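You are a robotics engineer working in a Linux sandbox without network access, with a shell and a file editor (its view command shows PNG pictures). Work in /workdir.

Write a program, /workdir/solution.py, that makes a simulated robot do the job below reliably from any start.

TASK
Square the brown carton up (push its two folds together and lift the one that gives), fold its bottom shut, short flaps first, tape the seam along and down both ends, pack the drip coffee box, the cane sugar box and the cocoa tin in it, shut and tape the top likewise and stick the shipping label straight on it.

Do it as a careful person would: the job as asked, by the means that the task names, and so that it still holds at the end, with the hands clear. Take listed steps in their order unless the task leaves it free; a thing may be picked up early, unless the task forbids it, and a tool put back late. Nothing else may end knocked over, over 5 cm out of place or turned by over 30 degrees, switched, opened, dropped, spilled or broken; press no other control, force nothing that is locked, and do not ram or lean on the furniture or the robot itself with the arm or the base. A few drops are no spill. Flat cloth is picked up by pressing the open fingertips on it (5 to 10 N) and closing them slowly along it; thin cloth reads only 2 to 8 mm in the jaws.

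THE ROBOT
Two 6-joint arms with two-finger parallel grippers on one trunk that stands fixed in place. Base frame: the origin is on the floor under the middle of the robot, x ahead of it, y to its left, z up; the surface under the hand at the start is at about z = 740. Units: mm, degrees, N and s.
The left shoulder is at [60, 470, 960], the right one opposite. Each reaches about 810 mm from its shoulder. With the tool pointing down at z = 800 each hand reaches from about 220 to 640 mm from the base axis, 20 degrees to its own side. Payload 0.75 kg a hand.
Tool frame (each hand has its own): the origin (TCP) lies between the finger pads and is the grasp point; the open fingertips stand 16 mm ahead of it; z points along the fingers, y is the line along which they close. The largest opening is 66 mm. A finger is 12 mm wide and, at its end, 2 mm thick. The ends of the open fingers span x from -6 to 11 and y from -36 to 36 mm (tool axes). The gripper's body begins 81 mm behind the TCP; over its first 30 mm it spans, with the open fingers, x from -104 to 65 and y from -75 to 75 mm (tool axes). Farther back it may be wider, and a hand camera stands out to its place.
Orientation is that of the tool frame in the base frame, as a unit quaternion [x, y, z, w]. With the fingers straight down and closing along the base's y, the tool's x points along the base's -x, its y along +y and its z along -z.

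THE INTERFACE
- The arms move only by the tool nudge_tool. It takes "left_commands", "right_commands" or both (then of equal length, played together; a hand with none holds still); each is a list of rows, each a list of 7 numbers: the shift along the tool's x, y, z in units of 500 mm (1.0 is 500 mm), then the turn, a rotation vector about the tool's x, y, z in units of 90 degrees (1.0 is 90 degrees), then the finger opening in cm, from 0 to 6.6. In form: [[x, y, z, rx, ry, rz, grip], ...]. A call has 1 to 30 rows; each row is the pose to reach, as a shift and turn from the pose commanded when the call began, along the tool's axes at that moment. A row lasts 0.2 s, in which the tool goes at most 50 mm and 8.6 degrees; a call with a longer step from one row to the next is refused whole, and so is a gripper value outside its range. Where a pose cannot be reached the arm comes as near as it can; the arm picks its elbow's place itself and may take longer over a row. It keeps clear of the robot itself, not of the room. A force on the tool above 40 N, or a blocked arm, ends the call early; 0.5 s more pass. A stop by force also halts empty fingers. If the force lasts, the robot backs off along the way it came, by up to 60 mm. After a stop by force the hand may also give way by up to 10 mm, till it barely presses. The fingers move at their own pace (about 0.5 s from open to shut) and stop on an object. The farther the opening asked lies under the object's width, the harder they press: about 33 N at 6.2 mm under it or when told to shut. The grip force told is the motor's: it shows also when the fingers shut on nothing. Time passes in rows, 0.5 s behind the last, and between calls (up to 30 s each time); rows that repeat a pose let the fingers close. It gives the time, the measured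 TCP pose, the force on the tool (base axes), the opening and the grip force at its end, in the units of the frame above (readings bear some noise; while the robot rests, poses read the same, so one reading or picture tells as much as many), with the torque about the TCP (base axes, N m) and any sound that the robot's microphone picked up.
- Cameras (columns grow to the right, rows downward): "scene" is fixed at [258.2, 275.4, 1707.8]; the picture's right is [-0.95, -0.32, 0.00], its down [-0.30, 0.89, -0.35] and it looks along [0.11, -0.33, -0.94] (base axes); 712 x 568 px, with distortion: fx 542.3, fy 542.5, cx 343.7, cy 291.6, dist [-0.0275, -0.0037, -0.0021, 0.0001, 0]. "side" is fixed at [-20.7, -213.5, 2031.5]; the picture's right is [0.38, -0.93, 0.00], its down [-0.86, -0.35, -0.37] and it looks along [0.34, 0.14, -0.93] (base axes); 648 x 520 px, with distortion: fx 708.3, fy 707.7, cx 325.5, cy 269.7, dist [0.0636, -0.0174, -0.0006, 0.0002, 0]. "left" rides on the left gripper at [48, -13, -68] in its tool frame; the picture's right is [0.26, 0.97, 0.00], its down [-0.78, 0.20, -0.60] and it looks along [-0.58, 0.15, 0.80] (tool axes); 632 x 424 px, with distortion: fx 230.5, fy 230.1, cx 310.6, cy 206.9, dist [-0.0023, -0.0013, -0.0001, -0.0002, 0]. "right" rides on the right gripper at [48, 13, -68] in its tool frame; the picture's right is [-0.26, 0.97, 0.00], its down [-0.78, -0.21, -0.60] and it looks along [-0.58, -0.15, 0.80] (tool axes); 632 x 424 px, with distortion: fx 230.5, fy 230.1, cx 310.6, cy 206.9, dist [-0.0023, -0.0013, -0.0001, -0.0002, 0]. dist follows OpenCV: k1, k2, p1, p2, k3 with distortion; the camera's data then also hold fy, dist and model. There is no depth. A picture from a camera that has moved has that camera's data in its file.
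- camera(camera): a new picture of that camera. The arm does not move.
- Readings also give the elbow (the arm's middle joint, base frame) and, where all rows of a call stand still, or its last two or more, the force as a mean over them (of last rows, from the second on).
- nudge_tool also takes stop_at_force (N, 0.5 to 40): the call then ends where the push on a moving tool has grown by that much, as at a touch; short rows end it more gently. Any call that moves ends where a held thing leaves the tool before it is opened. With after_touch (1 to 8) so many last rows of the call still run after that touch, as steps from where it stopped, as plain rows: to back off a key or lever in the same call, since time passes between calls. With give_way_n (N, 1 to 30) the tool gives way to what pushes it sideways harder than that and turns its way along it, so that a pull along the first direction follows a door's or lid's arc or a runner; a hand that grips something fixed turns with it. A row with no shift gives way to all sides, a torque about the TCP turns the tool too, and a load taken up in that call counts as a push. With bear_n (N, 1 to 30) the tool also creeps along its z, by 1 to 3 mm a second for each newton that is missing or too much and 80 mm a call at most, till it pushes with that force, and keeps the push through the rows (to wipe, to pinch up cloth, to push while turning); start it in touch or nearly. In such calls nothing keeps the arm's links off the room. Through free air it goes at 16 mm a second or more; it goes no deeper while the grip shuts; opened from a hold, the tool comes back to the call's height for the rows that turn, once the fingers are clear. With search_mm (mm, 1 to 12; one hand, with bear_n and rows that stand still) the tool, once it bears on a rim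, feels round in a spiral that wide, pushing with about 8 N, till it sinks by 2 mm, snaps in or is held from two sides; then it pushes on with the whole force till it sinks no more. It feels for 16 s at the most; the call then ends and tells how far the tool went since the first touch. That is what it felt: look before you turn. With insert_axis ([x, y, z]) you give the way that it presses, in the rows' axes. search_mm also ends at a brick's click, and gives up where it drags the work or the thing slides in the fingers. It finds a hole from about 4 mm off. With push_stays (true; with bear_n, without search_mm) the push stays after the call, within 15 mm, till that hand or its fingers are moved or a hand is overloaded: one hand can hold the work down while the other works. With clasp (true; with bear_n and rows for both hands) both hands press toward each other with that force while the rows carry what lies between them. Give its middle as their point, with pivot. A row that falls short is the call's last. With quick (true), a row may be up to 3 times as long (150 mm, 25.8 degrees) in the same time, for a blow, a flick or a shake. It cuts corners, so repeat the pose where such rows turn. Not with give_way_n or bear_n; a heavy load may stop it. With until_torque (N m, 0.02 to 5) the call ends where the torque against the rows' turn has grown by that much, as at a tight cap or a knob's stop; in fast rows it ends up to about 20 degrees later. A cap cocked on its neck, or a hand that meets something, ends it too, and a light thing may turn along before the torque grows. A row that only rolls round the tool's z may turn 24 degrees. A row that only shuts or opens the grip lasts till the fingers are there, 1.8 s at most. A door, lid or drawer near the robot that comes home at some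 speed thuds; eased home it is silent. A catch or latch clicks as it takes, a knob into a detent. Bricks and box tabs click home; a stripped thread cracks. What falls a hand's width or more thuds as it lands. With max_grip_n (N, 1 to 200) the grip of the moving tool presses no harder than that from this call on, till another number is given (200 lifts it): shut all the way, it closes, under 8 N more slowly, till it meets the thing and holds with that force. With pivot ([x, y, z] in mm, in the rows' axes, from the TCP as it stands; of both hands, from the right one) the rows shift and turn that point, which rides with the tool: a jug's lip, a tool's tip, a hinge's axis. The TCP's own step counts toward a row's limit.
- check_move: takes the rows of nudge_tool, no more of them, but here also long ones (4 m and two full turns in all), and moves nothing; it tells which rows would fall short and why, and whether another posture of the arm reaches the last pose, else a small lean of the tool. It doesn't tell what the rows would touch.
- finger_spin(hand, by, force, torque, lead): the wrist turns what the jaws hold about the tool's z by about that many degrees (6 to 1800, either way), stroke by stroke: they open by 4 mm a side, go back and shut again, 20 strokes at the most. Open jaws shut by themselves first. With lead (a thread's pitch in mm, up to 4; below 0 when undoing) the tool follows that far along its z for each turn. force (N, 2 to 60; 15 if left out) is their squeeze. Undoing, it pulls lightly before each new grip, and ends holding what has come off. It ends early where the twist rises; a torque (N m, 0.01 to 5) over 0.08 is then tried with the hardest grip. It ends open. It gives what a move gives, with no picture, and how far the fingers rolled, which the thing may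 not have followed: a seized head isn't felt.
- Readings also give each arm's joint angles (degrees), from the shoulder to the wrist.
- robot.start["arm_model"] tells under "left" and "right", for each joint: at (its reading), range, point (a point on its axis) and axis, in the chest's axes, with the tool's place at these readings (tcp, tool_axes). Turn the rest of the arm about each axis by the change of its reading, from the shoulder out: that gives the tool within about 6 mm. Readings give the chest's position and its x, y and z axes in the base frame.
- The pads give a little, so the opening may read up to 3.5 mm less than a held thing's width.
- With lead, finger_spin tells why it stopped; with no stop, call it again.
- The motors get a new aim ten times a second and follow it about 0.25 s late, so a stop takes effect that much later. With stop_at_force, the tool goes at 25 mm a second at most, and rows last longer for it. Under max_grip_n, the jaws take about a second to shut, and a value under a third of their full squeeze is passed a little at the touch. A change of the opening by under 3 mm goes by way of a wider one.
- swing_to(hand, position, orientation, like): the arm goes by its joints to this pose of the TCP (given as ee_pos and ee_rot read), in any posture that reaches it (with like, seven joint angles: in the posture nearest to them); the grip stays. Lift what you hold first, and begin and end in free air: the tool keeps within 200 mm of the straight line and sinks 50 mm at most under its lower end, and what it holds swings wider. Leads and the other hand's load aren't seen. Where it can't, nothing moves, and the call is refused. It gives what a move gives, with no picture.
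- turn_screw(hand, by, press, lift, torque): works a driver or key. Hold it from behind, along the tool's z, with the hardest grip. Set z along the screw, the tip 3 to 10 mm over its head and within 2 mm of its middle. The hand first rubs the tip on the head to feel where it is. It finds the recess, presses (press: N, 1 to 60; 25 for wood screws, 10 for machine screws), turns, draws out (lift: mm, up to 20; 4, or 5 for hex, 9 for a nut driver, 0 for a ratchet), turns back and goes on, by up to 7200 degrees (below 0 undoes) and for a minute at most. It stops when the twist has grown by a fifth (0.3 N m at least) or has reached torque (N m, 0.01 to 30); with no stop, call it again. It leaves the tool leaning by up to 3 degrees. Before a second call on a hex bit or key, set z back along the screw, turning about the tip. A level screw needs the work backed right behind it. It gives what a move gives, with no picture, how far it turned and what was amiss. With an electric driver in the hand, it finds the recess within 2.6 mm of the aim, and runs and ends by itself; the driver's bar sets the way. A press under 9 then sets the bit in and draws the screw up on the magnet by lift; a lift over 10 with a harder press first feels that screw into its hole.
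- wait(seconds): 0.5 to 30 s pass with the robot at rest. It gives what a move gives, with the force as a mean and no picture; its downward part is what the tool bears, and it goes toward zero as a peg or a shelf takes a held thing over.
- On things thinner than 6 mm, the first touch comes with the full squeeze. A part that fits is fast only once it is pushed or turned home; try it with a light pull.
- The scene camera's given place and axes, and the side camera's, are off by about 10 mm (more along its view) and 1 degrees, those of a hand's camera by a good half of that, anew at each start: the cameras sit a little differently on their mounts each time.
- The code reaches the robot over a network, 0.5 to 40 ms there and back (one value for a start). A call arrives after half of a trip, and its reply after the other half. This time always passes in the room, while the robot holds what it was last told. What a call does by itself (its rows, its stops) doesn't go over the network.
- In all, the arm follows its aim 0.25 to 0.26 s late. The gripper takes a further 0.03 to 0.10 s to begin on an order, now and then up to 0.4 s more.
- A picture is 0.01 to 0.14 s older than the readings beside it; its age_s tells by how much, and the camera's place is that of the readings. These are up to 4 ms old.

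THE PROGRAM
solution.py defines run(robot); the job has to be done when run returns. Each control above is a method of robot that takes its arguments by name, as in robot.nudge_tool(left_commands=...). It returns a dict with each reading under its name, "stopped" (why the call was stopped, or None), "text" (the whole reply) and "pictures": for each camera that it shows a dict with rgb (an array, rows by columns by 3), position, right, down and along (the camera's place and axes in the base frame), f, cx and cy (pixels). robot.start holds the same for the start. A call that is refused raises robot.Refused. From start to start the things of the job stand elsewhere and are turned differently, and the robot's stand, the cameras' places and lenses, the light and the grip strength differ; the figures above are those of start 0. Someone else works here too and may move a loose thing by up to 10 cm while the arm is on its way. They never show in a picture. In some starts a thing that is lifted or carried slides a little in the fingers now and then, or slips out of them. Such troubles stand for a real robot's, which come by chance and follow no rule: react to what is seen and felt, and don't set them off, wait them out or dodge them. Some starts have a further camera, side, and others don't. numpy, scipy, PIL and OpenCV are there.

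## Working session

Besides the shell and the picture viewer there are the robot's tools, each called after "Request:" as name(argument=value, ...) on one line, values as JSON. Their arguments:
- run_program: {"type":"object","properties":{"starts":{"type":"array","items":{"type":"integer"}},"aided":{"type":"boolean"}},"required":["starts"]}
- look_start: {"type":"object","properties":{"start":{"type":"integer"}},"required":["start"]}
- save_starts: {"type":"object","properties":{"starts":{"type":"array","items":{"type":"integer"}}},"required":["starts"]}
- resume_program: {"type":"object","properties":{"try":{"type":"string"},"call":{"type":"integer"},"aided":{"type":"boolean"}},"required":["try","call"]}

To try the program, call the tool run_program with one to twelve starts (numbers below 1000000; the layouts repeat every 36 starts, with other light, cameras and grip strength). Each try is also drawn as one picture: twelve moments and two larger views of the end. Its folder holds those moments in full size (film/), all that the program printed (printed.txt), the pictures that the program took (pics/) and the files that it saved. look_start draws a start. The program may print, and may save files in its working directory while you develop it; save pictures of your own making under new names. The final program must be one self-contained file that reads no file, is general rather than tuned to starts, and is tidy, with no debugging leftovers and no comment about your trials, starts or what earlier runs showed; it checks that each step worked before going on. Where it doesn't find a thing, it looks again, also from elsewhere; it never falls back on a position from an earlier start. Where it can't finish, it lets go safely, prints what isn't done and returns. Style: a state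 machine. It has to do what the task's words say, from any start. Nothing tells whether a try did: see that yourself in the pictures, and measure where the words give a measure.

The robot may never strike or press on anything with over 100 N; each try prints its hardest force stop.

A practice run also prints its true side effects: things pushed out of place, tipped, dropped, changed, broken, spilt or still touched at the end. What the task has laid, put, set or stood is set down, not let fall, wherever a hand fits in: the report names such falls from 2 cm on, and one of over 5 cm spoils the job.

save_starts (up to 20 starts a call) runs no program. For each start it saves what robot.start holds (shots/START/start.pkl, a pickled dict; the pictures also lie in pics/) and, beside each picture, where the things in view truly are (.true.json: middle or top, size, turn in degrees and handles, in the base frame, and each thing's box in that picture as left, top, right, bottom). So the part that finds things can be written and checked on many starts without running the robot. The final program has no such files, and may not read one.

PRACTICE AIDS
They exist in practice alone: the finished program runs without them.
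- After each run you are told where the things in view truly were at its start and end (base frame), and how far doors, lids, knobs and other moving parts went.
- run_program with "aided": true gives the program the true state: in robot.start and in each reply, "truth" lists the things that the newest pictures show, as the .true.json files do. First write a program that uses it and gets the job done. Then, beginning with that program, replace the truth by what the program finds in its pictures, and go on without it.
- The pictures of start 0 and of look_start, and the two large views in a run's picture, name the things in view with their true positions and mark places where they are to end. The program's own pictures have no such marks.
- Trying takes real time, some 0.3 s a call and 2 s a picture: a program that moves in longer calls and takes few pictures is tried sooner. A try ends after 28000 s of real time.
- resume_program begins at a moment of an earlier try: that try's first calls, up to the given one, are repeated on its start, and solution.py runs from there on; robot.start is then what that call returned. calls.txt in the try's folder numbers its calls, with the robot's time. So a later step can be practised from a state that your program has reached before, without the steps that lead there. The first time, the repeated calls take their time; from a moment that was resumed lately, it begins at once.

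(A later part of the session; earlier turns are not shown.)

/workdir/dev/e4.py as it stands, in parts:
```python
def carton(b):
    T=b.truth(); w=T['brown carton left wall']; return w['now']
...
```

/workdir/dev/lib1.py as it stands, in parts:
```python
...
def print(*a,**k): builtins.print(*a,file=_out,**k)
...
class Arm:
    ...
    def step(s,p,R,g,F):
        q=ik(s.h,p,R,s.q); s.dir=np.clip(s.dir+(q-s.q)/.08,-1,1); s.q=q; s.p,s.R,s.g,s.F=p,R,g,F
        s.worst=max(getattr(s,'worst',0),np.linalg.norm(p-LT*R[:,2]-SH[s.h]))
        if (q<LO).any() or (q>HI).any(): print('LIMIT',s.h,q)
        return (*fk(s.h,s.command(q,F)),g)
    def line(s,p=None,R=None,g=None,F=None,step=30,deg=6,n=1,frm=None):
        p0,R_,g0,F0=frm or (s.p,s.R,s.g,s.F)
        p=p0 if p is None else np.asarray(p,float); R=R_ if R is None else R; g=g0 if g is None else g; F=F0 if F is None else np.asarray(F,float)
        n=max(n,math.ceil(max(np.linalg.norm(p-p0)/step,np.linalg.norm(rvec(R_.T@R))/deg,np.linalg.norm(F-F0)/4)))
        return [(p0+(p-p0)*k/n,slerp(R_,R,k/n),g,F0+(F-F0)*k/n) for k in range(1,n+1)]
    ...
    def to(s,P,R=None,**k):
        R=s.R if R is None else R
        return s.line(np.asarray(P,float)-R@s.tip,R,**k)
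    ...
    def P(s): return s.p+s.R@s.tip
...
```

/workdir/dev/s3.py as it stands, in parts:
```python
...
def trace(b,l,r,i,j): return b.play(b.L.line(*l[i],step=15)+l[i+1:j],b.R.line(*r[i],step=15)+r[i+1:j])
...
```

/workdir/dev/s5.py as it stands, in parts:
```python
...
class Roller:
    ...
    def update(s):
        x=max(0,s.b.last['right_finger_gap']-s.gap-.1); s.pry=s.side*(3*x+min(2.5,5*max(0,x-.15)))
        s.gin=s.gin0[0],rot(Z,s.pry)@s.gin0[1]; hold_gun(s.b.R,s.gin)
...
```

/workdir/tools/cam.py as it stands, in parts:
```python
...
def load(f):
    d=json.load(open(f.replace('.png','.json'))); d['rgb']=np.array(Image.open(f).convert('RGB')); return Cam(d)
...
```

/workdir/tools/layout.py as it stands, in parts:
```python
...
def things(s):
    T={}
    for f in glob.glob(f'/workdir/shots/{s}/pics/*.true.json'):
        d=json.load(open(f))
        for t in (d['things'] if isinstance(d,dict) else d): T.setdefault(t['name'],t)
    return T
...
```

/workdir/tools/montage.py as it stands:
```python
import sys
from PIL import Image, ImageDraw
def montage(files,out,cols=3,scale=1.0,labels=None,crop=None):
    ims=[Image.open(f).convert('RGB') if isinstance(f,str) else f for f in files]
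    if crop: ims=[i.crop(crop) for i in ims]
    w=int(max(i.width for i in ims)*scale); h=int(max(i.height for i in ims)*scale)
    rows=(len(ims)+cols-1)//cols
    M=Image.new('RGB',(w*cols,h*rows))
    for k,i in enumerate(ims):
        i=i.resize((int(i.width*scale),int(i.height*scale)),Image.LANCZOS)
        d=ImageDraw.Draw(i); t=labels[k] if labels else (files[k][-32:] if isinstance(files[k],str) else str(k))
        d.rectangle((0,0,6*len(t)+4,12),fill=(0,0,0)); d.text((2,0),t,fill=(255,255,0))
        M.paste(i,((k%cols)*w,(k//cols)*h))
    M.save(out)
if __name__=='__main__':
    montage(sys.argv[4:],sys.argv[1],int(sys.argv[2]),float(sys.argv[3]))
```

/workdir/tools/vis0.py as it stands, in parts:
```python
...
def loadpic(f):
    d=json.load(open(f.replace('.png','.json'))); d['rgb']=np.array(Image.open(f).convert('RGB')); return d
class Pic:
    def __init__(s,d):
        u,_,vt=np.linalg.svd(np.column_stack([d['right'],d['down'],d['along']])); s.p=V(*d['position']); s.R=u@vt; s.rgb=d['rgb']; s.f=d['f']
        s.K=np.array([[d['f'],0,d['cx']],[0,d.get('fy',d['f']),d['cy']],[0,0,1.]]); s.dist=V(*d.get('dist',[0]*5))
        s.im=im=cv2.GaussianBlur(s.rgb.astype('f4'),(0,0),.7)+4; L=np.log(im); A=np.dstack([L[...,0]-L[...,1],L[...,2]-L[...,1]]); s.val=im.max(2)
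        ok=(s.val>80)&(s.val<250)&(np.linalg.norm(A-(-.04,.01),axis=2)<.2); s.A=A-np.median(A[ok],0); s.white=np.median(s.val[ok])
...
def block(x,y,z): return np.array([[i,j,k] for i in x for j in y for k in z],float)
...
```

```bash
cd /workdir; cat runs/048_start120/out.txt | cut -c1-150 | head -70; cat runs/033_start12/out.txt | cut -c1-170 | head -32
```

```text
table at 739.6006405040768
[358] rolled l [355.   24.  855.6] e[-0.1 -3.4 10.6] F[-4  8 23] r [ 488.3 -464.9  819.1] e[-0.6  5.1  1. ] F[2 1 1] <> [440  43 792] -52.0 90 bbf=90 
[359] lift l [355.   24.  855.6] e[-0.1 -3.4 10.6] F[-4  7 23] r [ 483.5 -270.   918.1] e[-1.9  3.  -2.3] F[-1 -1 -8] <> [440  43 792] -52.0 90 bbf=90
[360] lift l [355.   24.  855.6] e[-0.1 -3.4 10.6] F[-5  8 22] r [ 510.1 -418.   867. ] e[0.1 0.6 0.6] F[ 0  0 -8] <> [440  43 792] -52.0 90 bbf=90 bt
   lift h [-32.7 -12.6  -1.7] pivot -2.4 inplane -5.3 21.6 27.9
  gun  roller [ 508.4 -430.3  862.6] tcp in gun [-201.8   23.5   -3.1] turn [-0.1  2.4  5.1] 21.6 []
363 hover true -138 43 v -4 psi 145 est -122 48 want -126 45 145 0 0 M -0.30 pry 0.0
lateral [np.float64(-3.5743457173402975)]
366 before true -173 -59 v 0 psi 145 est -157 -53 want -156 -56 145 0 0 M -0.26 pry 0.0
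367 near true -148 -60 v -1 psi 145 est -132 -55 want -132 -56 145 0 0 M -0.17 pry 0.0
368 settle true -124 -61 v -7 psi 145 est -108 -55 want -120 -56 145 2 0 M -0.17 pry 0.0
369 settle true -121 -59 v -2 psi 145 est -118 -55 want -120 -56 145 2 0 M -0.32 pry 0.0
370 settle true -121 -60 v -2 psi 145 est -120 -55 want -120 -56 145 2 0 M -0.37 pry 0.0
371 roll true -121 -62 v -1 psi 144 est -120 -55 want -120 -56 145 4 -1 M -0.47 pry 0.0 rip
372 roll true -122 -56 v -3 psi 144 est -119 -47 want -120 -48 145 4 -1 M -0.78 pry 0.0
373 roll true -121 -48 v -6 psi 144 est -120 -39 want -120 -40 145 4 -1 M -0.73 pry 0.0 snap rip
374 roll true -121 -41 v -4 psi 144 est -120 -32 want -120 -32 145 4 -1 M -0.74 pry 0.0
375 roll true -121 -34 v -5 psi 144 est -120 -24 want -120 -24 145 4 -1 M -0.78 pry 0.0 rip
376 roll true -122 -28 v -8 psi 143 est -120 -16 want -120 -16 145 4 -1 M -0.80 pry 0.0
377 roll true -121 -19 v -6 psi 143 est -120 -8 want -120 -8 145 4 -1 M -0.83 pry 0.0 rip
378 roll true -122 -14 v -8 psi 142 est -124 -8 want -120 0 145 4 -1 M -0.84 pry -2.5
379 roll true -117 5 v -8 psi 145 est -117 8 want -120 8 145 4 -1 M -0.14 pry -4.6
380 upright true -82 18 v 3 psi 104 est -83 26 want -97 19 100 0 0 M 0.02 pry -0.3
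381 settle true -95 12 v 4 psi 99 est -98 18 want -97 12 98 0 4 M 0.45 pry -0.3 rip
382 settle true -91 13 v 1 psi 100 est -97 11 want -97 12 98 0 4 M 0.33 pry -0.8
384 run true -74 12 v 0 psi 92 est -81 13 want -83 12 90 0 5 M 0.28 pry -0.8 rip
385 run true -60 11 v 5 psi 92 est -66 12 want -65 12 90 0 5 M 0.21 pry -0.8
386 run true -36 12 v 4 psi 92 est -44 12 want -42 12 90 0 5 M 0.19 pry -0.8 rip
387 run true -12 12 v 2 psi 92 est -21 12 want -20 12 90 0 5 M 0.19 pry -0.8 rip
 <left off> [439  44 792] -52.0 90 bbf=90 btf=90 fbf=90 ftf=90 lbf=90 ltf=90 lw=89 rbf=90 rtf=90
[392] pin l [431.6  30.5 853.8] e[ 2.6 -3.5  8.8] F[-3  2 20] r [384.7  -5.1 861.5] e[-0.1  2.1 -0. ] F[ 0 -3  2] <> [439  44 792] -52.0 90 bbf=90 btf
394 run true 15 12 v 4 psi 79 est 5 13 want 5 12 76 0 5 M 0.01 pry -0.8 rip
395 run true 38 12 v 2 psi 62 est 31 12 want 30 12 60 0 5 M -0.31 pry -0.8 rip
396 run true 63 12 v 2 psi 45 est 55 11 want 55 12 44 0 5 M -0.32 pry -0.8 rip
397 run true 84 12 v 8 psi 29 est 78 10 want 78 12 28 0 5 M -0.52 pry -0.8 rip
398 roll true 90 11 v 6 psi 29 est 84 11 want 84 12 28 1 5 M -0.60 pry -0.8 rip
399 roll true 97 11 v 9 psi 29 est 91 12 want 90 12 28 1 5 M -0.61 pry -0.8
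400 roll true 102 12 v 8 psi 28 est 97 11 want 96 12 28 1 5 M -0.57 pry -0.8
401 roll true 120 2 v -1 psi 30 est 115 0 want 102 12 28 1 5 M 0.19 pry 0.0
402 round true 129 -6 v 9 psi 29 est 128 -5 want 126 -4 28 0 0 M 0.29 pry 0.0
403 settle true 123 -13 v 10 psi 30 est 119 -8 want 120 -9 28 -3 0 M 0.69 pry 0.0
404 down true 122 -16 v 9 psi 31 est 128 -20 want 120 -9 28 -4 0 M 0.74 pry 4.0
405 down true 121 -20 v 7 psi 29 est 114 -16 want 120 -20 28 -4 0 M 0.66 pry 3.2
406 down true 123 -36 v 8 psi 31 est 120 -30 want 120 -32 28 -4 0 M 0.81 pry 3.2 rip
407 down true 123 -52 v 9 psi 31 est 126 -52 want 120 -44 28 -4 0 M 0.82 pry 6.4 rip
408 down true 122 -57 v 7 psi 29 est 120 -58 want 120 -56 28 -4 0 M 0.75 pry 7.0 snap rip
409 cut true 122 -58 v 4 psi 35 est 121 -58 want 120 -56 34 -4 0 M 0.78 pry 7.9
410 cut true 123 -59 v 4 psi 41 est 121 -57 want 120 -56 40 -4 0 M 0.85 pry 8.5
411 cut true 122 -59 v 4 psi 47 est 120 -56 want 120 -56 46 -4 0 M 0.85 pry 8.8
412 cut true 125 -62 v 5 psi 53 est 121 -57 want 120 -56 52 -4 0 M 0.72 pry 8.8 snap
413 away true 167 -57 v 4 psi 54 est 163 -54 want 160 -56 52 0 0 M 0.32 pry 9.1
414 away true 174 68 v 5 psi 71 est 170 72 want 170 70 70 0 0 M 0.21 pry 9.1
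 <> [440  44 792] -52.0 90 btf=90 fbf=90 ftf=90 lbf=90 ltf=90 lw=89 rbf=90 rtf=90 rw=89
[418] down l [429.6  31.3 912. ] e[ 0.6 -2.7  7. ] F[ 1 -1 -2] r [ 498.8 -280.5  946.7] e[-2.7  0.7 -0.7] F[ 1  1 -2] <> [440  44 792] -52.0 90 btf=90
[419] laid l [429.6  31.2 912.9] e[ 0.6 -2.8  7.9] F[ 0 -1 -2] r [ 545.4 -476.9  746.8] e[ 0.4 -6.9  2.2] F[-5 -2  0] <> [440  44 792] -52.0 90 btf=90
[420] back l [429.7  31.  913.7] e[ 0.7 -3.   8.7] F[ 1 -1 -2] r [ 415.6 -479.1  746.1] e[2.8 0.8 3.5] F[ 5  1 -3] <> [440  44 792] -52.0 90 btf=90 fb
[379.4  -3.5 792. ] -52.148919467879296 -51.72121530455304
 <> [440  44 792] -52.0 90 btf=90 fbf=90 ftf=90 lbf=90 ltf=90 lw=89 rbf=90 rtf=90 rw=89
{'name': 'shipping label', 'centre': [531.0, 258.0, 815.0], 'size': [64.0, 100.0, 0.0], 'yaw': -90.0, 'tilt': 0, 'foot_top_z': [814.0, 816.0]} {'name'
calls 438 t 668.2
[7] full l [436.2  64.3 744.1] e[3.2 0.3 3.5] F[-2 27  2] r [ 437.6 -305.1  741.7] e[ 4.6 -5.1  0.2] F[ -2 -25   1] <> [435 -44 742] -90.0 0 lw=2
[8]  l [436.1  63.9 744.1] e[ 3.1 -0.1  3.5] F[-2 25  1] r [ 438.4 -301.   771.6] e[ 5.4 -1.   6.1] F[  4 -22   1] <> [435 -44 742] -90.0 0 lw=14
[9] 34 l [429.4  46.2 753.6] e[-3.6 -9.6  8. ] F[ 4  4 -4] r [ 433.  -276.   833.9] e[-0.   6.6  3.2] F[-1 -8  1] <> [428 -56 745] -89.0 2 lw=40
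[10] 54 l [423.6  44.2 760.3] e[ -9.4 -12.1   8.1] F[ 3 -1 -5] r [ 429.7 -239.9  869.5] e[-3.3 11.   4. ] F[ 1 -4 -1] <> [423 -59 749] -89.0 4 lw=63
[11] 74 l [425.5  43.1 792.9] e[-7.5 -9.8  6.6] F[ 5 -2 -5] r [ 428.4 -219.8  881.6] e[-4.6  8.4  1. ] F[-2 -2  2] <> [424 -59 766] -89.0 12 lw=79
[12] 94 l [427.3  36.9 824.2] e[-5.7 -7.1  4.8] F[ 4 -2 -4] r [ 429.  -198.4  890.8] e[-4.   4.7 -0.2] F[-3 -4  1] <> [425 -61 783] -89.0 21 lw=95
[13] 114 l [428.4  23.4 855.9] e[-4.6 -5.8  5.2] F[ 0  2 -4] r [ 428.9 -170.8  896.5] e[-4.1  5.2  0.3] F[-4 -3  0] <> [429 -68 800] -88.0 30 lw=115
[14] 134 l [427.3   4.6 881.6] e[-5.7 -5.   2.1] F[-3  4  2] r [ 428.7 -143.8  897.3] e[-4.3  4.7  1.2] F[-3 -4  2] <> [432 -79 812] -84.0 39 lw=135
[16] 111 l [431.7  45.6 807.4] e[-1.3 -3.   3.1] F[-4  3  1] r [ 430.2 -143.9  899.4] e[-2.8  4.4  2. ] F[ 1  0 -2] <> [430 -56 773] -89.0 17 lw=110
[17] 91 l [434.3  55.1 751.4] e[ 1.3 -1.9  7.7] F[-7  8 11] r [ 432.6 -157.   900.9] e[-0.4 -0.1  2.5] F[ 5  2 -2] <> [432 -58 742] -89.0 0 lw=90
 <free> [432 -58 742] -89.0 0 lw=89
 <> [432 -58 742] -89.0 0 lw=89 rw=89
[431.  -58.3 818.5] [ 0. -1. -0.] [ 0. -0.  1.] [-1. -0.  0.]
cross 45 13.988665287267565
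cross -45 -12.742785116537092
[28] clasp l [433.7  51.7 830.2] e[4.8 2.  1.7] F[-2 17  1] r [ 434.6 -165.5  828.8] e[1.5 0.7 0.3] F[ -1 -16   2] <> [435 -58 742] -90.0 0 lw=90 rw=90
[29] carry l [396.5  45.5 920. ] e[-3.9 -3.4  1.2] F[ 0 13 -2] r [ 439.2 -162.5  919. ] e[0.4 1.2 0.2] F[ -1 -16   2] <> [384 -65 841] -80.0 23 lw=86 rw=86
[30] carry l [339.1  32.1 923.9] e[-6.2 -7.2  7.9] F[-6 10 -2] r [ 446.  -150.5  911.8] e[-2.4 -0.1 -4.2] F[  1 -14  -1] <> [ 319 -101  897] -62.0 73 lw=89 rw=89
[31] carry l [326.6  30.9 873.8] e[-3.  -3.6  8.3] F[-13  18   6] r [ 447.4 -144.9  860.5] e[-3.  -0.3 -5. ] F[ 11 -14  -1] <> [ 316 -108  870] -58.0 89 lw=91 rw=91
 <free> [ 316 -106  866] -58.0 90 lw=90 rw=90
[381.2 -65.8 866. ] -58.42822944822271 -58.356964644279415
[42]  l [ 304.8   56.8 1031.4] e[-0.5 -0.6  0.4] F[-2  4  0] r [ 458.9 -189.9 1032.4] e[ 1.9 -0.8  1.4] F[-6 -1 -1] <> [ 316 -106  866] -58.0 90 lw=90 rw=90
[43]  l [301.8  55.1 961. ] e[-3.6 -2.3  0. ] F[ 0 -1  2] r [ 458.3 -190.3  961.9] e[ 1.3 -1.2  0.9] F[1 1 2] <> [ 316 -106  866] -58.0 90 lw=90 rw=90
[44] at l [317.3  28.5 960.3] e[-4.8 -1.6 -0.7] F[-2  4  0] r [ 440.4 -161.9  963.9] e[ 0.1 -0.1  2.9] F[ 6  1 -1] <> [ 316 -106  866] -58.0 90 lw=90 rw=90
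[45] short l [349.6 -16.2 900.4] e[ 0.8 -2.8  4.1] F[0 1 7] r [ 423.2 -121.8  910.9] e[ 9.7 -3.4 14.7] F[-1 -4 18] <> [ 320 -107  866] -59.0 90 fbf=3 lbf=128 lw=89 rbf=10
[47] back l [347.2  -6.9 939.7] e[ 1.3  1.8 -0.8] F[ 3 -5 -1] r [ 418.1 -122.6  945.5] e[1.7 0.4 5. ] F[ 0  0 -2] <> [ 320 -105  866] -59.0 90 ftf=-1 lbf=74 lw=88 rbf=58 
[48]  l [308.8  53.4 963. ] e[ 1. -0.  0.] F[ 2 -4 -1] r [ 455.9 -184.9  964.7] e[1.4 0.2 1.7] F[-5 -1  0] <> [ 320 -105  866] -59.0 90 ftf=-1 lbf=74 lw=88 rbf=58 rw=88
[49]  l [356.9  84.7 968.6] e[-0.5  0.2  0.5] F[-1  0 -2] r [ 400.1 -205.6  970. ] e[-0.6  0.9  1.9] F[ 4  1 -2] <> [ 320 -105  866] -59.0 90 ftf=-1 lbf=74 lw=88 rbf=58 r
[50] over l [392.7  25.8 963. ] e[-1.6  1.2 -0. ] F[-4  3  0] r [ 363.3 -146.3  966.2] e[-0.6  0.7  3.1] F[ 4  1 -2] <> [ 320 -105  866] -59.0 90 btf=1 lbf=74 lw=88 rbf=5
[51] down l [394.2  20.2 927.9] e[-0.6 -2.7 10.3] F[-1  1 11] r [ 363.1 -143.7  922.2] e[-1.   1.6  4.7] F[0 0 5] <> [ 320 -105  866] -59.0 90 ftf=-1 lbf=106 lw=88 rbf=94
[52] roll l [395.1  10.9 942.5] e[ 2.3 -0.6 12.3] F[1 2 4] r [ 368.  -135.5  931.6] e[-1.4 -0.1  1.5] F[-6 -5  4] <> [ 322 -102  866] -59.0 90 bbf=16 fbf=12 ftf=-2 lbf=10
[53] roll l [387.3   1.1 947.3] e[6.1 4.4 8.8] F[2 5 2] r [ 382.3 -125.9  936. ] e[-1.8 -1.1 -2.5] F[-8 -6  2] <> [ 322 -102  866] -59.0 90 bbf=38 fbf=40 ftf=-1 lbf=98 lw
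```

```bash
cd /workdir; cat > /tmp/c.py <<'E'
exec(open('/workdir/tools/vis0.py').read())
np.set_printoptions(precision=2)
def at(f,**P):
    p=Pic(loadpic(f)); print(f[5:],'white',p.white,*[f'\n   {k} {p.A[y-2:y+3,x-2:x+3].mean((0,1))} {p.val[y,x]:.0f}' for k,(x,y) in P.items()])
at('runs/048_start120/pics/483_left.png',tape=(330,100),tapeend=(335,12),card=(420,90),card2=(240,20),roll=(255,200))
at('runs/048_start120/pics/491_left.png',tape=(75,110),card=(110,110),feeder=(380,80),feedertop=(440,160),label=(350,155),finger=(100,200),table=(540,110))
at('runs/048_start120/pics/415_left.png',roll=(290,250),roll2=(290,283),tab=(297,232),handle=(285,308))
at('runs/044_start120/pics/116_right.png',roll=(60,60),roll2=(190,60),handle=(300,180),handle2=(325,260),plate=(215,125),finger=(150,290),finger2=(550,300))
at('runs/044_start120/pics/187_right.png',roll=(230,35),hub=(215,8),handle=(315,120),floor=(330,260))
at('shots/3/pics/000_left.png',tin=(230,20),coffee=(185,150),sugar=(290,192),sugar2=(340,168),bench=(540,150),tray=(495,215),label=(295,268),feeder=(250,270),table=(400,80))
E
python3 /tmp/c.py; python3 tools/montage.py view/m.png 3 .8 $(for s in 1 2 4 8 13 17 22 28 33; do echo shots/$s/pics/000_left.png; done)
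```

```text
048_start120/pics/483_left.png white 159.62843 
   tape [ 0.41 -0.79] 168 
   tapeend [ 0.37 -0.46] 100 
   card [ 0.22 -0.31] 175 
   card2 [ 0.26 -0.4 ] 52 
   roll [ 0.36 -0.49] 93
048_start120/pics/491_left.png white 161.09613 
   tape [ 0.46 -1.05] 89 
   card [ 0.22 -0.33] 91 
   feeder [-0.08  0.07] 44 
   feedertop [-0.08  0.07] 56 
   label [ 0.07 -0.03] 218 
   finger [-0.04  0.  ] 38 
   table [-0.    0.01] 165
048_start120/pics/415_left.png white 158.09734 
   roll [ 0.49 -0.88] 100 
   roll2 [ 0.35 -0.47] 180 
   tab [ 0.3  -0.31] 87 
   handle [ 0.7  -0.04] 179
044_start120/pics/116_right.png white 217.10646 
   roll [ 0.37 -0.54] 88 
   roll2 [ 0.41 -0.71] 97 
   handle [ 0.78 -0.03] 98 
   handle2 [0.22 0.01] 151 
   plate [ 0.02 -0.01] 99 
   finger [ 0.03 -0.  ] 48 
   finger2 [ 0.01 -0.  ] 36
044_start120/pics/187_right.png white 195.49982 
   roll [ 0.26 -0.23] 215 
   hub [ 0.67 -0.05] 203 
   handle [ 0.72 -0.05] 156 
   floor [-0.08  0.13] 86
/3/pics/000_left.png white 148.62947 
   tin [ 0.85 -0.06] 144 
   coffee [-0.83  0.02] 69 
   sugar [ 0.26 -1.09] 188 
   sugar2 [ 0.16 -0.4 ] 86 
   bench [-0.11 -0.09] 171 
   tray [ 1.   -0.08] 172 
   label [ 0.05 -0.03] 228 
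   feeder [-0.05  0.05] 81 
   table [0.   0.01] 162
```

View /workdir/view/m.png

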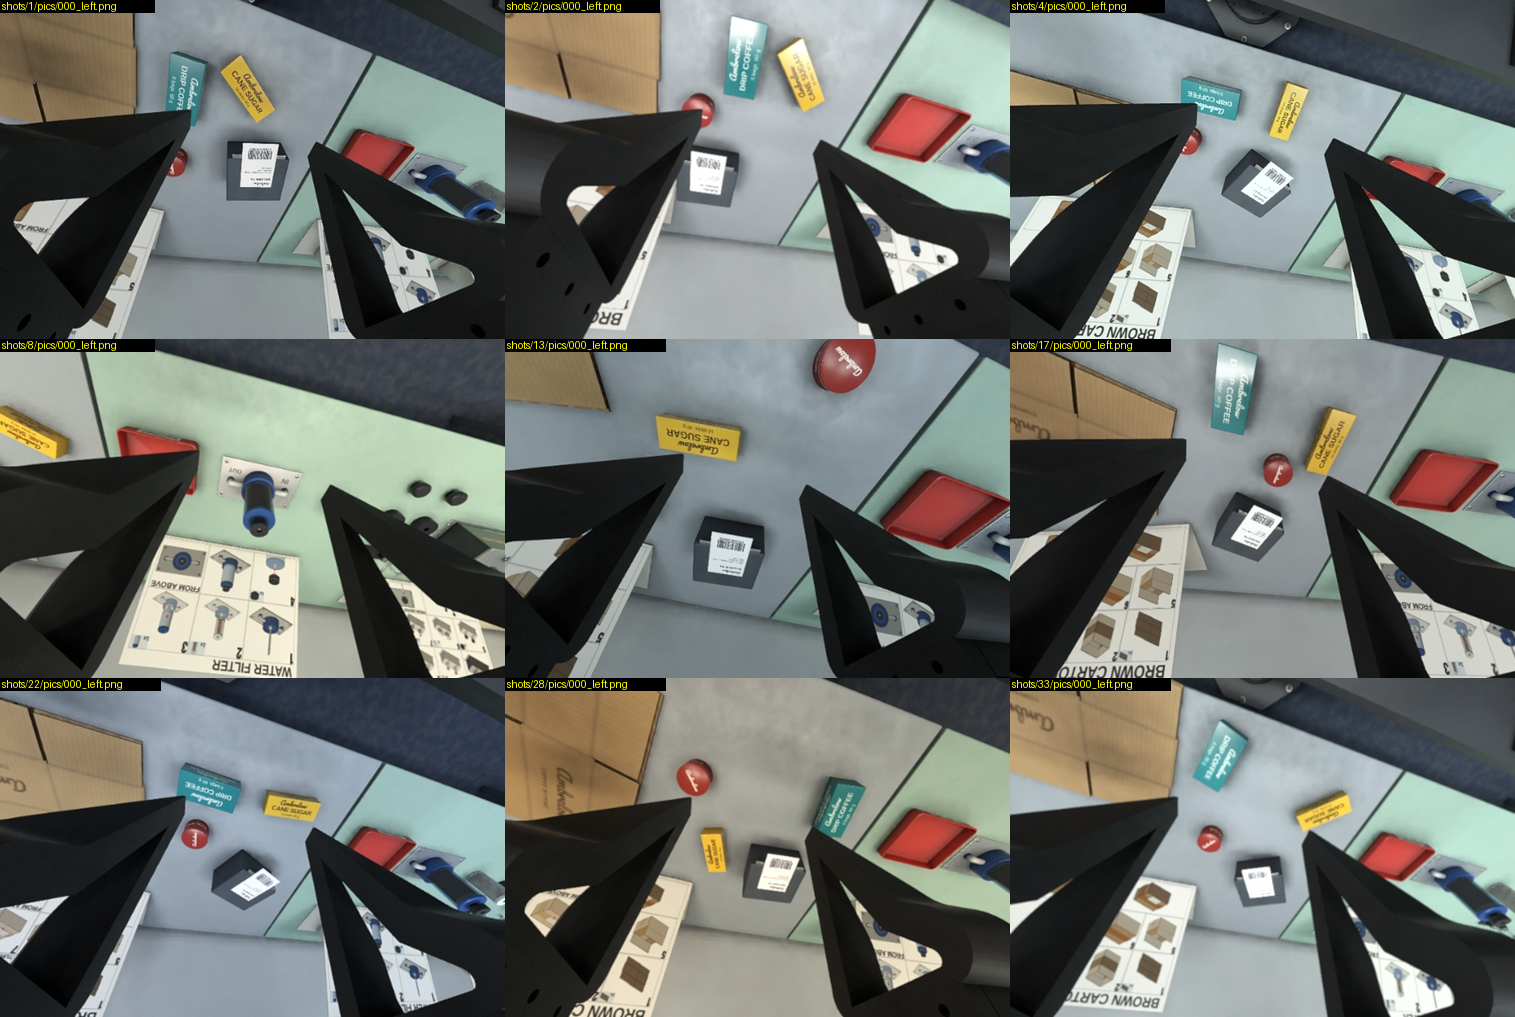

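```bash
cd /workdir; cat > src/a_math.py <<'E'
"""Set up a carton, tape its bottom, pack it, tape its top and label it.

The program has four layers: geometry, the arms (Arm, Hands), vision (Picture, fit, Eyes) and the job
itself, a state machine (Job). Units are mm, degrees, N and s; places are in the base frame.
"""
import itertools
import math
import re
from collections import Counter, namedtuple

import cv2
import numpy as np
from scipy.spatial.transform import Rotation

X, Y, Z = np.eye(3)
NONE = np.zeros(3)
LEVEL = X + Y
TABLE = 740.0


class Setback(Exception):
    """A step did not go as it should."""


# ---------------------------------------------------------------------------------------------- geometry

def vec(*values):
    return np.array(values, float)


def norm(v):
    return float(np.linalg.norm(v))


def unit(v):
    return v / norm(v)


def wrap(angle, period=360):
    return (angle + period / 2) % period - period / 2


def cos_sin(angle):
    return math.cos(math.radians(angle)), math.sin(math.radians(angle))


def toward(heading):
    return vec(*cos_sin(heading), 0)


def heading_of(v):
    return math.degrees(math.atan2(v[1], v[0]))


def turn(vector):
    """The rotation matrix of a rotation vector."""
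    return cv2.Rodrigues(np.radians(vector))[0]


def turn_of(R):
    """The rotation vector of a rotation matrix."""
    if np.trace(R) < -0.9:
        return Rotation.from_matrix(R).as_rotvec(degrees=True)
    sine = vec(R[2, 1] - R[1, 2], R[0, 2] - R[2, 0], R[1, 0] - R[0, 1]) / 2
    return sine * math.degrees(math.atan2(norm(sine), (np.trace(R) - 1) / 2)) / max(norm(sine), 1e-12)


def slerp(A, B, t):
    return A @ turn(turn_of(A.T @ B) * t)


def ramp(x, *knots):
    """The value at x of the broken line through the knots (x, value)."""
    return float(np.interp(x, *zip(*knots)))


def between(keys, parts):
    """The keys after the first, with evenly spaced ones put in; parts(change) tells how many."""
    out = []
    for a, b in itertools.pairwise(np.array(keys, float)):
        n = max(1, math.ceil(parts(b - a)))
        out += [a + (b - a) * k / n for k in range(1, n + 1)]
    return out


class Frame:
    """A place and a heading; u runs along the heading, v to its left."""

    def __init__(self, x, y, heading, z=0.0):
        self.origin, self.heading = vec(x, y, z), heading
        self.u, self.v = toward(heading), toward(heading + 90)

    def at(self, u=0.0, v=0.0, z=0.0):
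        return self.origin + u * self.u + v * self.v + z * Z

    def place(self, points):
        return self.origin + points @ np.array([self.u, self.v, Z])


class Block(Frame):
    """An upright box on the table: something to keep clear of."""

    def __init__(self, x, y, heading, length, width, top=TABLE):
        super().__init__(x, y, heading)
        self.half, self.top = vec(length, width) / 2, top

    def beside(self, points):
        """The signed distance of points from the footprint."""
        d = abs((points - self.origin) @ np.column_stack([self.u, self.v])) - self.half
        return np.linalg.norm(np.maximum(d, 0), axis=-1) + np.minimum(d.max(-1), 0)

    def clearance(self, points):
        return np.maximum(self.beside(points), points[..., 2] - self.top).min()

    def samples(self):
        steps = np.linspace(-1, 1, 5)
        return self.place(np.array([(i * self.half[0], j * self.half[1], 0) for i in steps for j in steps]))

    def gap(self, other):
        return min(self.beside(other.samples()).min(), other.beside(self.samples()).min())


E
cat > src/b_arm.py <<'E'
# -------------------------------------------------------------------------------------------------- arms

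OPEN = 66.0
TIP = vec(0, 0, 16)
UPPER_ARM, ELBOW_OFFSET, FOREARM, HAND_LENGTH = math.hypot(300, 60), math.degrees(math.atan2(60, 300)), 300.0, 199.8
TOOL_AHEAD = np.column_stack([-Z, Y, X])
LOWEST, HIGHEST = vec(-175, -104, 2, -175, -105, -175), vec(175, 70, 178, 175, 126, 175)
REST, HIGH = vec(5, -25, 100, 0, 50, 0), vec(25, -12, 88)
TRUNK = Block(-105, 0, 0, 600, 2000, 852)

# The soft joints: sag for each mm of lever of elbow, wrist, hand and camera; the share of it that the motors
# do not read; friction at no load and for each degree of sag; give for each N mm.
SAG = np.array([[0, 0, 0, 0], [.19, .64, .16, .43], [0, .57, .05, .38],
                [0, 0, .92, 0], [0, 0, .55, -.16], [0, 0, 0, 0]]) / 300
UNREAD_SAG = vec(0, .1, .25, 0, .15, 0)
FRICTION, LOAD_FRICTION = vec(.34, .13, .36, .22, .18, .42), vec(0, .51, .36, 0, 0, 0)
GIVE = vec(.76, .32, .29, .92, .51, 2.0) / 1000

# Outermost points of the hand in tool axes: rail, cameras, wrist.
HAND_BODY = np.array([(0, 75, -90), (0, -75, -90), (0, 40, -81), (0, -40, -81), (-104, 0, -100), (-55, 0, -90),
                      (65, 20, -80), (65, -20, -80), (0, 0, -200)], float)


class Pose(namedtuple("Pose", "p R grip push")):
    """Where the TCP is to be, the finger opening, and the force that the hand is to exert there."""

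    def shifted(self, shift):
        return self._replace(p=self.p + shift)

    def opened(self, grip):
        return self._replace(grip=grip)

    def pushing(self, push):
        return self._replace(push=push)

    def blend(self, other, t):
        return Pose(self.p + (other.p - self.p) * t, slerp(self.R, other.R, t), other.grip,
                    self.push + (other.push - self.push) * t)

    def steps_to(self, other, mm, degrees):
        return max(norm(other.p - self.p) / mm, norm(turn_of(self.R.T @ other.R)) / degrees,
                   norm(other.push - self.push) / 4)

    def outline(self):
        """Points of the hand's body, then of the fingers' backs, then the two fingertips."""
        half = self.grip / 2
        fingers = [(0, half + 20, -35), (0, -half - 20, -35), (0, half + 2, 16), (0, -half - 2, 16)]
        return self.p + np.vstack([HAND_BODY, fingers]) @ self.R.T


def pitched(heading, pitch, roll=0.0):
    """The tool's axes when it points along a heading and down by pitch; at roll 0 the fingers close level."""
    return turn(heading * Z) @ turn(pitch * Y) @ turn(roll * X) @ TOOL_AHEAD


class Arm:
    """One arm's kinematics and softness, and the state that it was last sent to."""

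    def __init__(self, name, sign):
        self.name, self.sign = name, sign
        self.shoulder = vec(60, -470 * sign, 960)
        self.zero = np.zeros(6)      # true joint angles less the read ones
        self.mount = np.zeros(6)     # shift and turn of the camera on its mount
        self.sense = np.zeros(6)     # which way each joint last moved
        self.tip = TIP               # the point in tool axes at which the hand pushes
        self.load = None             # place in tool axes and weight of a held thing
        self.holding = False
        self.q = self.goal = self.order = None

    def pose(self, point, pitch, heading=None, roll=0.0, grip=OPEN, push=NONE, tip=TIP):
        """The pose that puts tip at point; without a heading the tool lies in the arm's own plane."""
        p = point
        for _ in range(3 if heading is None else 1):
            R = pitched(heading_of(p - self.shoulder) if heading is None else heading, pitch, roll)
            p = point - R @ tip
        return Pose(p, R, grip, push)

    def chain(self, q):
        """The TCP, the tool's axes, and each joint's axis and a point on it."""
        s = self.sign
        A = turn(s * q[0] * Z)
        across = A[:, 1]
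        elbow = self.shoulder + A @ turn(q[1] * Y) @ vec(60, 0, 300)
        A = A @ turn((q[1] + q[2] - 90) * Y)
        forearm = A[:, 0]
        wrist = elbow + FOREARM * forearm
        A = A @ turn(s * q[3] * X)
        bend = A[:, 1]
        A = A @ turn(q[4] * Y) @ turn(s * q[5] * X)
        axes = np.array([s * Z, across, across, s * forearm, bend, s * A[:, 0]])
        points = np.array([self.shoulder, self.shoulder, elbow, wrist, wrist, wrist])
        return wrist + HAND_LENGTH * A[:, 0], A @ TOOL_AHEAD, axes, points

    def pose_at(self, q, grip=OPEN):
        return Pose(*self.chain(q)[:2], grip, NONE)

    def spare_reach(self, pose):
        return UPPER_ARM + FOREARM - norm(pose.p - HAND_LENGTH * pose.R[:, 2] - self.shoulder)

    def postures(self, pose):
        """The joint angles that give a pose: the wrist bent one way and the other."""
        w = pose.p - HAND_LENGTH * pose.R[:, 2] - self.shoulder
        d = norm(w)
        if not 60 < d < UPPER_ARM + FOREARM - 1:
            return []
        pan = heading_of(w)
        lift = (90 - ELBOW_OFFSET - math.degrees(math.asin(w[2] / d))
                - math.degrees(math.acos((UPPER_ARM ** 2 + d * d - FOREARM ** 2) / (2 * UPPER_ARM * d))))
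        elbow = 180 + ELBOW_OFFSET - math.degrees(
            math.acos((UPPER_ARM ** 2 + FOREARM ** 2 - d * d) / (2 * UPPER_ARM * FOREARM)))
        M = (turn(pan * Z) @ turn((lift + elbow - 90) * Y)).T @ pose.R @ TOOL_AHEAD.T
        twist, bend, roll = np.degrees([math.atan2(M[1, 0], -M[2, 0]), math.acos(min(1, max(-1, M[0, 0]))),
                                        math.atan2(M[0, 1], M[0, 2])])
        s = self.sign
        return [vec(s * pan, lift, elbow, s * twist, bend, s * roll),
                vec(s * pan, lift, elbow, s * wrap(twist + 180), -bend, s * wrap(roll + 180))]

    def posture_near(self, pose, q):
        options = [q + wrap(option - q) for option in self.postures(pose)]
        if not options:
            raise Setback(f"a place is out of the {self.name} arm's reach")
        return min(options, key=lambda option: abs(option - q).sum())

    def sag(self, q):
        p, R, axes, points = self.chain(q)
        masses = np.array([points[2], points[3], p, p + 100 * R[:, 0]])
        levers = np.einsum("jk,jmk->jm", axes, np.cross(masses[None] - points[:, None], -Z))
        levers[:, 3] -= levers[:, 2]
        return (levers * SAG).sum(1)

    def true_angles(self, read):
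        return read + self.zero + UNREAD_SAG * self.sag(read)

    def aim(self, q, push=NONE):
        """The joint angles to ask for so that the arm comes to rest at q and exerts the push."""
        p, R, axes, points = self.chain(q)
        moments = np.cross(p + R @ self.tip - points, push)
        if self.load is not None:
            moments += np.cross(p + R @ self.load[0] - points, self.load[1] * Z)
        sag = self.sag(q)
        friction = (FRICTION + LOAD_FRICTION * abs(sag)) * self.sense
        return q - self.zero - (1 + UNREAD_SAG) * sag + friction + GIVE * (axes * moments).sum(1)

    def advance(self, pose):
        """Take a pose as the next goal; returns the pose to order for it."""
        q = self.posture_near(pose, self.q)
        self.sense = np.clip(self.sense + (q - self.q) / 0.08, -1, 1)
        self.q, self.goal = q, pose
        return self.pose_at(self.aim(q, pose.push), pose.grip)

    def room(self, path, q, blocks):
        """How far (in degrees, or 2 mm) a path begun in posture q keeps from all limits and from the blocks."""
        poses = path[:1]
        for a, b in itertools.pairwise(path):
            n = math.ceil(a.steps_to(b.pushing(a.push), 40, 8))
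            poses += [a.blend(b, k / n) for k in range(1, n + 1)]
        reach = min(map(self.spare_reach, poses))
        if reach < 2:
            return reach - 100
        points = np.array([pose.outline() for pose in poses])
        room = min(reach, points[:, :-4, 2].min() - TABLE - 2, *(b.clearance(points) for b in [TRUNK, *blocks])) / 2
        for pose in poses:
            new = self.posture_near(pose, q)
            room, q = min(room, (new - LOWEST).min(), (HIGHEST - new).min(), 45 - abs(new - q).max()), new
        return room


Plan = namedtuple("Plan", "room path q")


class Hands:
    """Moves both arms, making up for their softness, and keeps the latest readings."""

    def __init__(self, robot):
        self.robot, self.reading = robot, dict(robot.start)
        self.arms = self.left, self.right = Arm("left", -1), Arm("right", 1)
        self.blocks = {}
        self.sounds = []
        for arm in self.arms:
            self.resync(arm)
            arm.goal = arm.pose_at(arm.q)

    def note(self, reply):
        self.reading.update(reply)
        self.sounds += [word.strip() for line in re.findall("heard: (.*)", reply["text"]) for word in line.split(",")]
        return reply

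    def angles(self, arm):
        return np.delete(vec(*self.reading[arm.name + "_joint angles"]), 2)

    def gap(self, arm):
        return self.reading[arm.name + "_finger_gap"]

    def corrected(self, arm, p, R):
        """A pose on the hand as the motors read it, put where the calibrated arm has it."""
        angles = self.angles(arm)
        read, true = arm.pose_at(angles), arm.pose_at(arm.true_angles(angles))
        change = true.R @ read.R.T
        return true.p + change @ (p - read.p), change @ R

    def where(self, arm):
        R = Rotation.from_quat(self.reading[arm.name + "_ee_rot"]).as_matrix()
        return Pose(*self.corrected(arm, vec(*self.reading[arm.name + "_ee_pos"]), R), self.gap(arm), NONE)

    def tip(self, arm):
        pose = self.where(arm)
        return pose.p + pose.R @ arm.tip

    def lag(self, arm):
        """How far the hand's tip is from its goal."""
        return self.tip(arm) - arm.goal.p - arm.goal.R @ arm.tip

    def resync(self, arm):
        """After a stop the robot holds the arm where it is."""
        arm.q, arm.sense = arm.true_angles(self.angles(arm)), np.zeros(6)
        arm.order = arm.pose_at(arm.aim(arm.q))

    def wait(self, seconds):
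        self.note(self.robot.wait(seconds=seconds))

    def move(self, left=None, right=None, step=20, rows=1):
        """Go in straight lines through a pose or a list of poses for each hand, both hands keeping pace."""
        paths = {arm: [path] if isinstance(path, Pose) else path
                 for arm, path in zip(self.arms, (left, right)) if path is not None}
        goals = {arm: [arm.goal] for arm in paths}
        for k in range(max(map(len, paths.values()))):
            legs = {arm: (goals[arm][-1], path[min(k, len(path) - 1)]) for arm, path in paths.items()}
            n = max(rows, *(math.ceil(a.steps_to(b, step, 6) - 1e-6) for a, b in legs.values()))
            for arm, (a, b) in legs.items():
                goals[arm] += [a.blend(b, j / n) for j in range(1, n + 1)]
        todo = [dict(zip(goals, poses)) for poses in zip(*goals.values())][1:]
        while todo:
            todo = self.play(todo)

    def play(self, todo):
        """Send as many goals as fit in one call; returns those that are still to do."""
        arms = list(todo[0])
        start = {arm: arm.order for arm in arms}
        commands, origins = {arm: [] for arm in arms}, []
        for index, goals in enumerate(todo):
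            if len(origins) > 24:
                break
            legs = {arm: (arm.order, arm.advance(goal)) for arm, goal in goals.items()}
            n = max(1, *(math.ceil(a.steps_to(b, 49, 8.5)) for a, b in legs.values()))
            if len(origins) + n > 30:
                self.halt(f"the {arms[0].name} arm would have to jump")
            origins += [index] * n
            for arm, (a, b) in legs.items():
                p, R = start[arm][:2]
                for row in (a.blend(b, j / n) for j in range(1, n + 1)):
                    values = [*(R.T @ (row.p - p) / 500), *(turn_of(R.T @ row.R) / 90), row.grip / 10]
                    commands[arm].append([float(value) for value in values])
                arm.order = b
        reply = self.note(self.robot.nudge_tool(**{arm.name + "_commands": rows for arm, rows in commands.items()}))
        if reply["stopped"]:
            return self.after_stop(reply["stopped"], todo, origins)
        for name, rows, why in re.findall(r"(\w+) hand out of reach[^:]*:([^(]*)(.*)", reply["text"]):
            if str(len(origins)) in re.findall(r"\d+", rows) or "body" in why:
                self.resync(self.left if name == "left" else self.right)
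        return todo[origins[-1] + 1:]

    def after_stop(self, why, todo, origins):
        """Go on if the fingers have merely come off a flap; anything else ends the step."""
        arm = self.left if "left hand" in why else self.right
        if "left the tool" not in why or arm.holding:
            self.halt(why)
        row = re.search(r"row (\d+)", why)
        rest = todo[origins[int(row[1]) - 1] if row else origins[-1]:]
        idle = {arm: arm.goal for arm in self.arms}
        for arm in self.arms:
            self.resync(arm)
        return [{**idle, **goals} for goals in rest[:1] + rest]

    def halt(self, why):
        for arm in self.arms:
            grip = arm.goal.grip
            self.resync(arm)
            arm.goal = arm.pose_at(arm.q, grip)
        raise Setback(why)

    def grip(self, arm, opening, rows=4):
        self.move(**{arm.name: arm.goal.opened(opening)}, rows=rows)

    def swing(self, arm, q, splits=2):
        """Go by the joints, in shorter legs if the robot refuses the whole."""
        arm.sense = np.sign(q - arm.q)
        angles = arm.aim(q)
        order = arm.pose_at(angles)
        try:
            reply = self.note(self.robot.swing_to(
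                hand=arm.name, position=order.p.tolist(), orientation=Rotation.from_matrix(order.R).as_quat().tolist(),
                like=np.insert(angles, 2, 0).tolist()))
        except self.robot.Refused as refusal:
            if not splits:
                raise Setback(str(refusal)) from refusal
            self.swing(arm, (arm.q + q) / 2, splits - 1)
            return self.swing(arm, q, splits - 1)
        arm.q, arm.goal, arm.order = q, arm.pose_at(q, arm.goal.grip), order
        if reply["stopped"]:
            self.halt(reply["stopped"])

    def clearance(self, arm, q):
        """How far the hand in a posture is from the table, the things on it and the other hand."""
        points = arm.pose_at(q, arm.goal.grip).outline()
        other = (self.right if arm is self.left else self.left).goal.outline()
        return min(points[:, 2].min() - TABLE - 60, np.linalg.norm(points[:, None] - other, axis=2).min() - 50,
                   *(block.clearance(points) for block in [TRUNK, *self.blocks.values()]))

    def travel(self, arm, q):
        """Swing to a posture: directly if that way is clear, else over the top."""
        def spare(route):
            legs = between([arm.q, *route], lambda change: abs(change).max() / 4)
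            return min(min(self.clearance(arm, w) for w in legs) - needed, 0)

        def lifted(w, pan):
            return np.r_[pan, HIGH[1:], w[3:]]

        needed = min(25, self.clearance(arm, arm.q) - 3, self.clearance(arm, q) - 3)
        middle = (arm.q + q) / 2
        routes = [[q]] if abs(q - arm.q).max() < 70 else []
        routes += [[lifted(middle, HIGH[0]), q], [lifted(arm.q, HIGH[0]), lifted(q, HIGH[0]), q],
                   [lifted(arm.q, arm.q[0]), lifted(q, q[0]), q]]
        for w in next((route for route in routes if spare(route) == 0), None) or max(routes, key=spare):
            self.swing(arm, w)

    def rest(self, arm):
        if abs(arm.q - REST).max() > 1:
            self.travel(arm, REST)

    def plan(self, arm, paths, touching=("carton",)):
        """Of the paths offered, and the postures to begin them in, the one with the most room; early ones first."""
        blocks = [block for name, block in self.blocks.items() if name not in touching]
        best = Plan(-math.inf, None, None)
        for rank, path in enumerate(paths):
            if best.room > 14 - rank / 4:
                break
            for q in arm.postures(path[0]):
                room = min(arm.room(path, q, blocks), 14) - rank / 4 - abs(q - arm.q).max() / 200
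                if room > best.room:
                    best = Plan(room, path, q)
        return best

    def enter(self, arm, paths, touching=("carton",)):
        """Choose a path and bring the hand to its beginning."""
        plan = self.plan(arm, paths, touching)
        if plan.room < -10:
            raise Setback(f"the {arm.name} arm has no room for this")
        self.travel(arm, plan.q)
        return plan.path


E
cat > src/c_vision.py <<'E'
# ------------------------------------------------------------------------------------------------ vision

# Colours in the plane of log(R/G), log(B/G): the range of hue and the least strength.
COLOURS = {"card": (-70, -38, 0.2), "tape": (-72, -42, 0.56), "yellow": (-100, -69, 0.3), "red": (-24, 20, 0.25),
           "teal": (160, 203, 0.2)}
CAMERA_SLACK = vec(1.5, 1.5, 1.5, .2, .2, .2)
LOOSE_CAMERA_SLACK = vec(10, 10, 10, 2, 2, 2)
ARM_SPREAD = vec(.7, .7, .5, 1.6, 1.3, 2.2, 5, 5, 5, .4, .4, .4)

# colour: what it is seen by; hulls(x): its convex parts for the unknowns x (place, heading and maybe more);
# spread: how far each unknown may be from the guess; period: the turn after which it looks the same.
Shape = namedtuple("Shape", "colour hulls spread period")
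Sighting = namedtuple("Sighting", "x quality nudges")


class Picture:
    """An undistorted picture, split into brightness, hue and colour strength, with its camera's pose."""

    def __init__(self, shot, p, R, slack):
        self.p, self.R, self.slack = p, R, slack
        self.focal, self.centre = vec(shot["f"], shot.get("fy", shot["f"])), vec(shot["cx"], shot["cy"])
        lens = np.array([[self.focal[0], 0, self.centre[0]], [0, self.focal[1], self.centre[1]], [0, 0, 1]])
        rgb = cv2.undistort(np.asarray(shot["rgb"]), lens, vec(*shot.get("dist", [0] * 5)))
        self.rgb = cv2.GaussianBlur(rgb.astype("f4"), (0, 0), 0.7) + 4
        self.value = self.rgb.max(2)
        chroma = np.log(self.rgb[..., ::2] / self.rgb[..., 1:2])
        grey = (self.value > 80) & (self.value < 250) & (np.linalg.norm(chroma - (-.04, .01), axis=2) < .2)
        self.grey = np.median(self.value[grey]) if grey.sum() > 500 else 160
        if grey.sum() > 500:
            chroma -= np.median(chroma[grey], axis=0)
        self.hue = np.degrees(np.arctan2(chroma[..., 1], chroma[..., 0]))
        self.strength = np.hypot(chroma[..., 0], chroma[..., 1])
        self.plain = (self.value > .5 * self.grey) & (self.strength < .2)
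        self.found = {}

    def project(self, points, nudge=None):
        """Pixels of points; nudge shifts and turns the camera."""
        p, R = (self.p, self.R) if nudge is None else (self.p + nudge[:3], turn(nudge[3:]) @ self.R)
        local = (points - p) @ R
        return local[:, :2] / np.maximum(local[:, 2:], 15) * self.focal + self.centre

    def on_plane(self, pixel, z):
        ray = self.R @ vec(*((pixel - self.centre) / self.focal), 1)
        return self.p + ray * (z - self.p[2]) / min(ray[2], -0.05)

    def sample(self, mask, points):
        """The mask's values at points; those outside the picture read False."""
        column, row = self.project(points).round().astype(int).T
        inside = (row >= 0) & (row < mask.shape[0]) & (column >= 0) & (column < mask.shape[1])
        return inside & mask[row * inside, column * inside].astype(bool)

    def mask(self, colour):
        if colour in ("light", "white"):
            return self.plain & (self.value > min(248, self.grey * (.8 if colour == "light" else 1.15)))
        low, high, least = COLOURS[colour]
        return ((self.hue - low) % 360 < high - low) & (self.strength > least) & (self.value > 28)

    def blobs(self, colour):
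        """The outer contours of a colour's patches, the largest first."""
        if colour not in self.found:
            mask = cv2.morphologyEx(self.mask(colour).astype("u1"), cv2.MORPH_CLOSE, np.ones((3, 3), "u1"))
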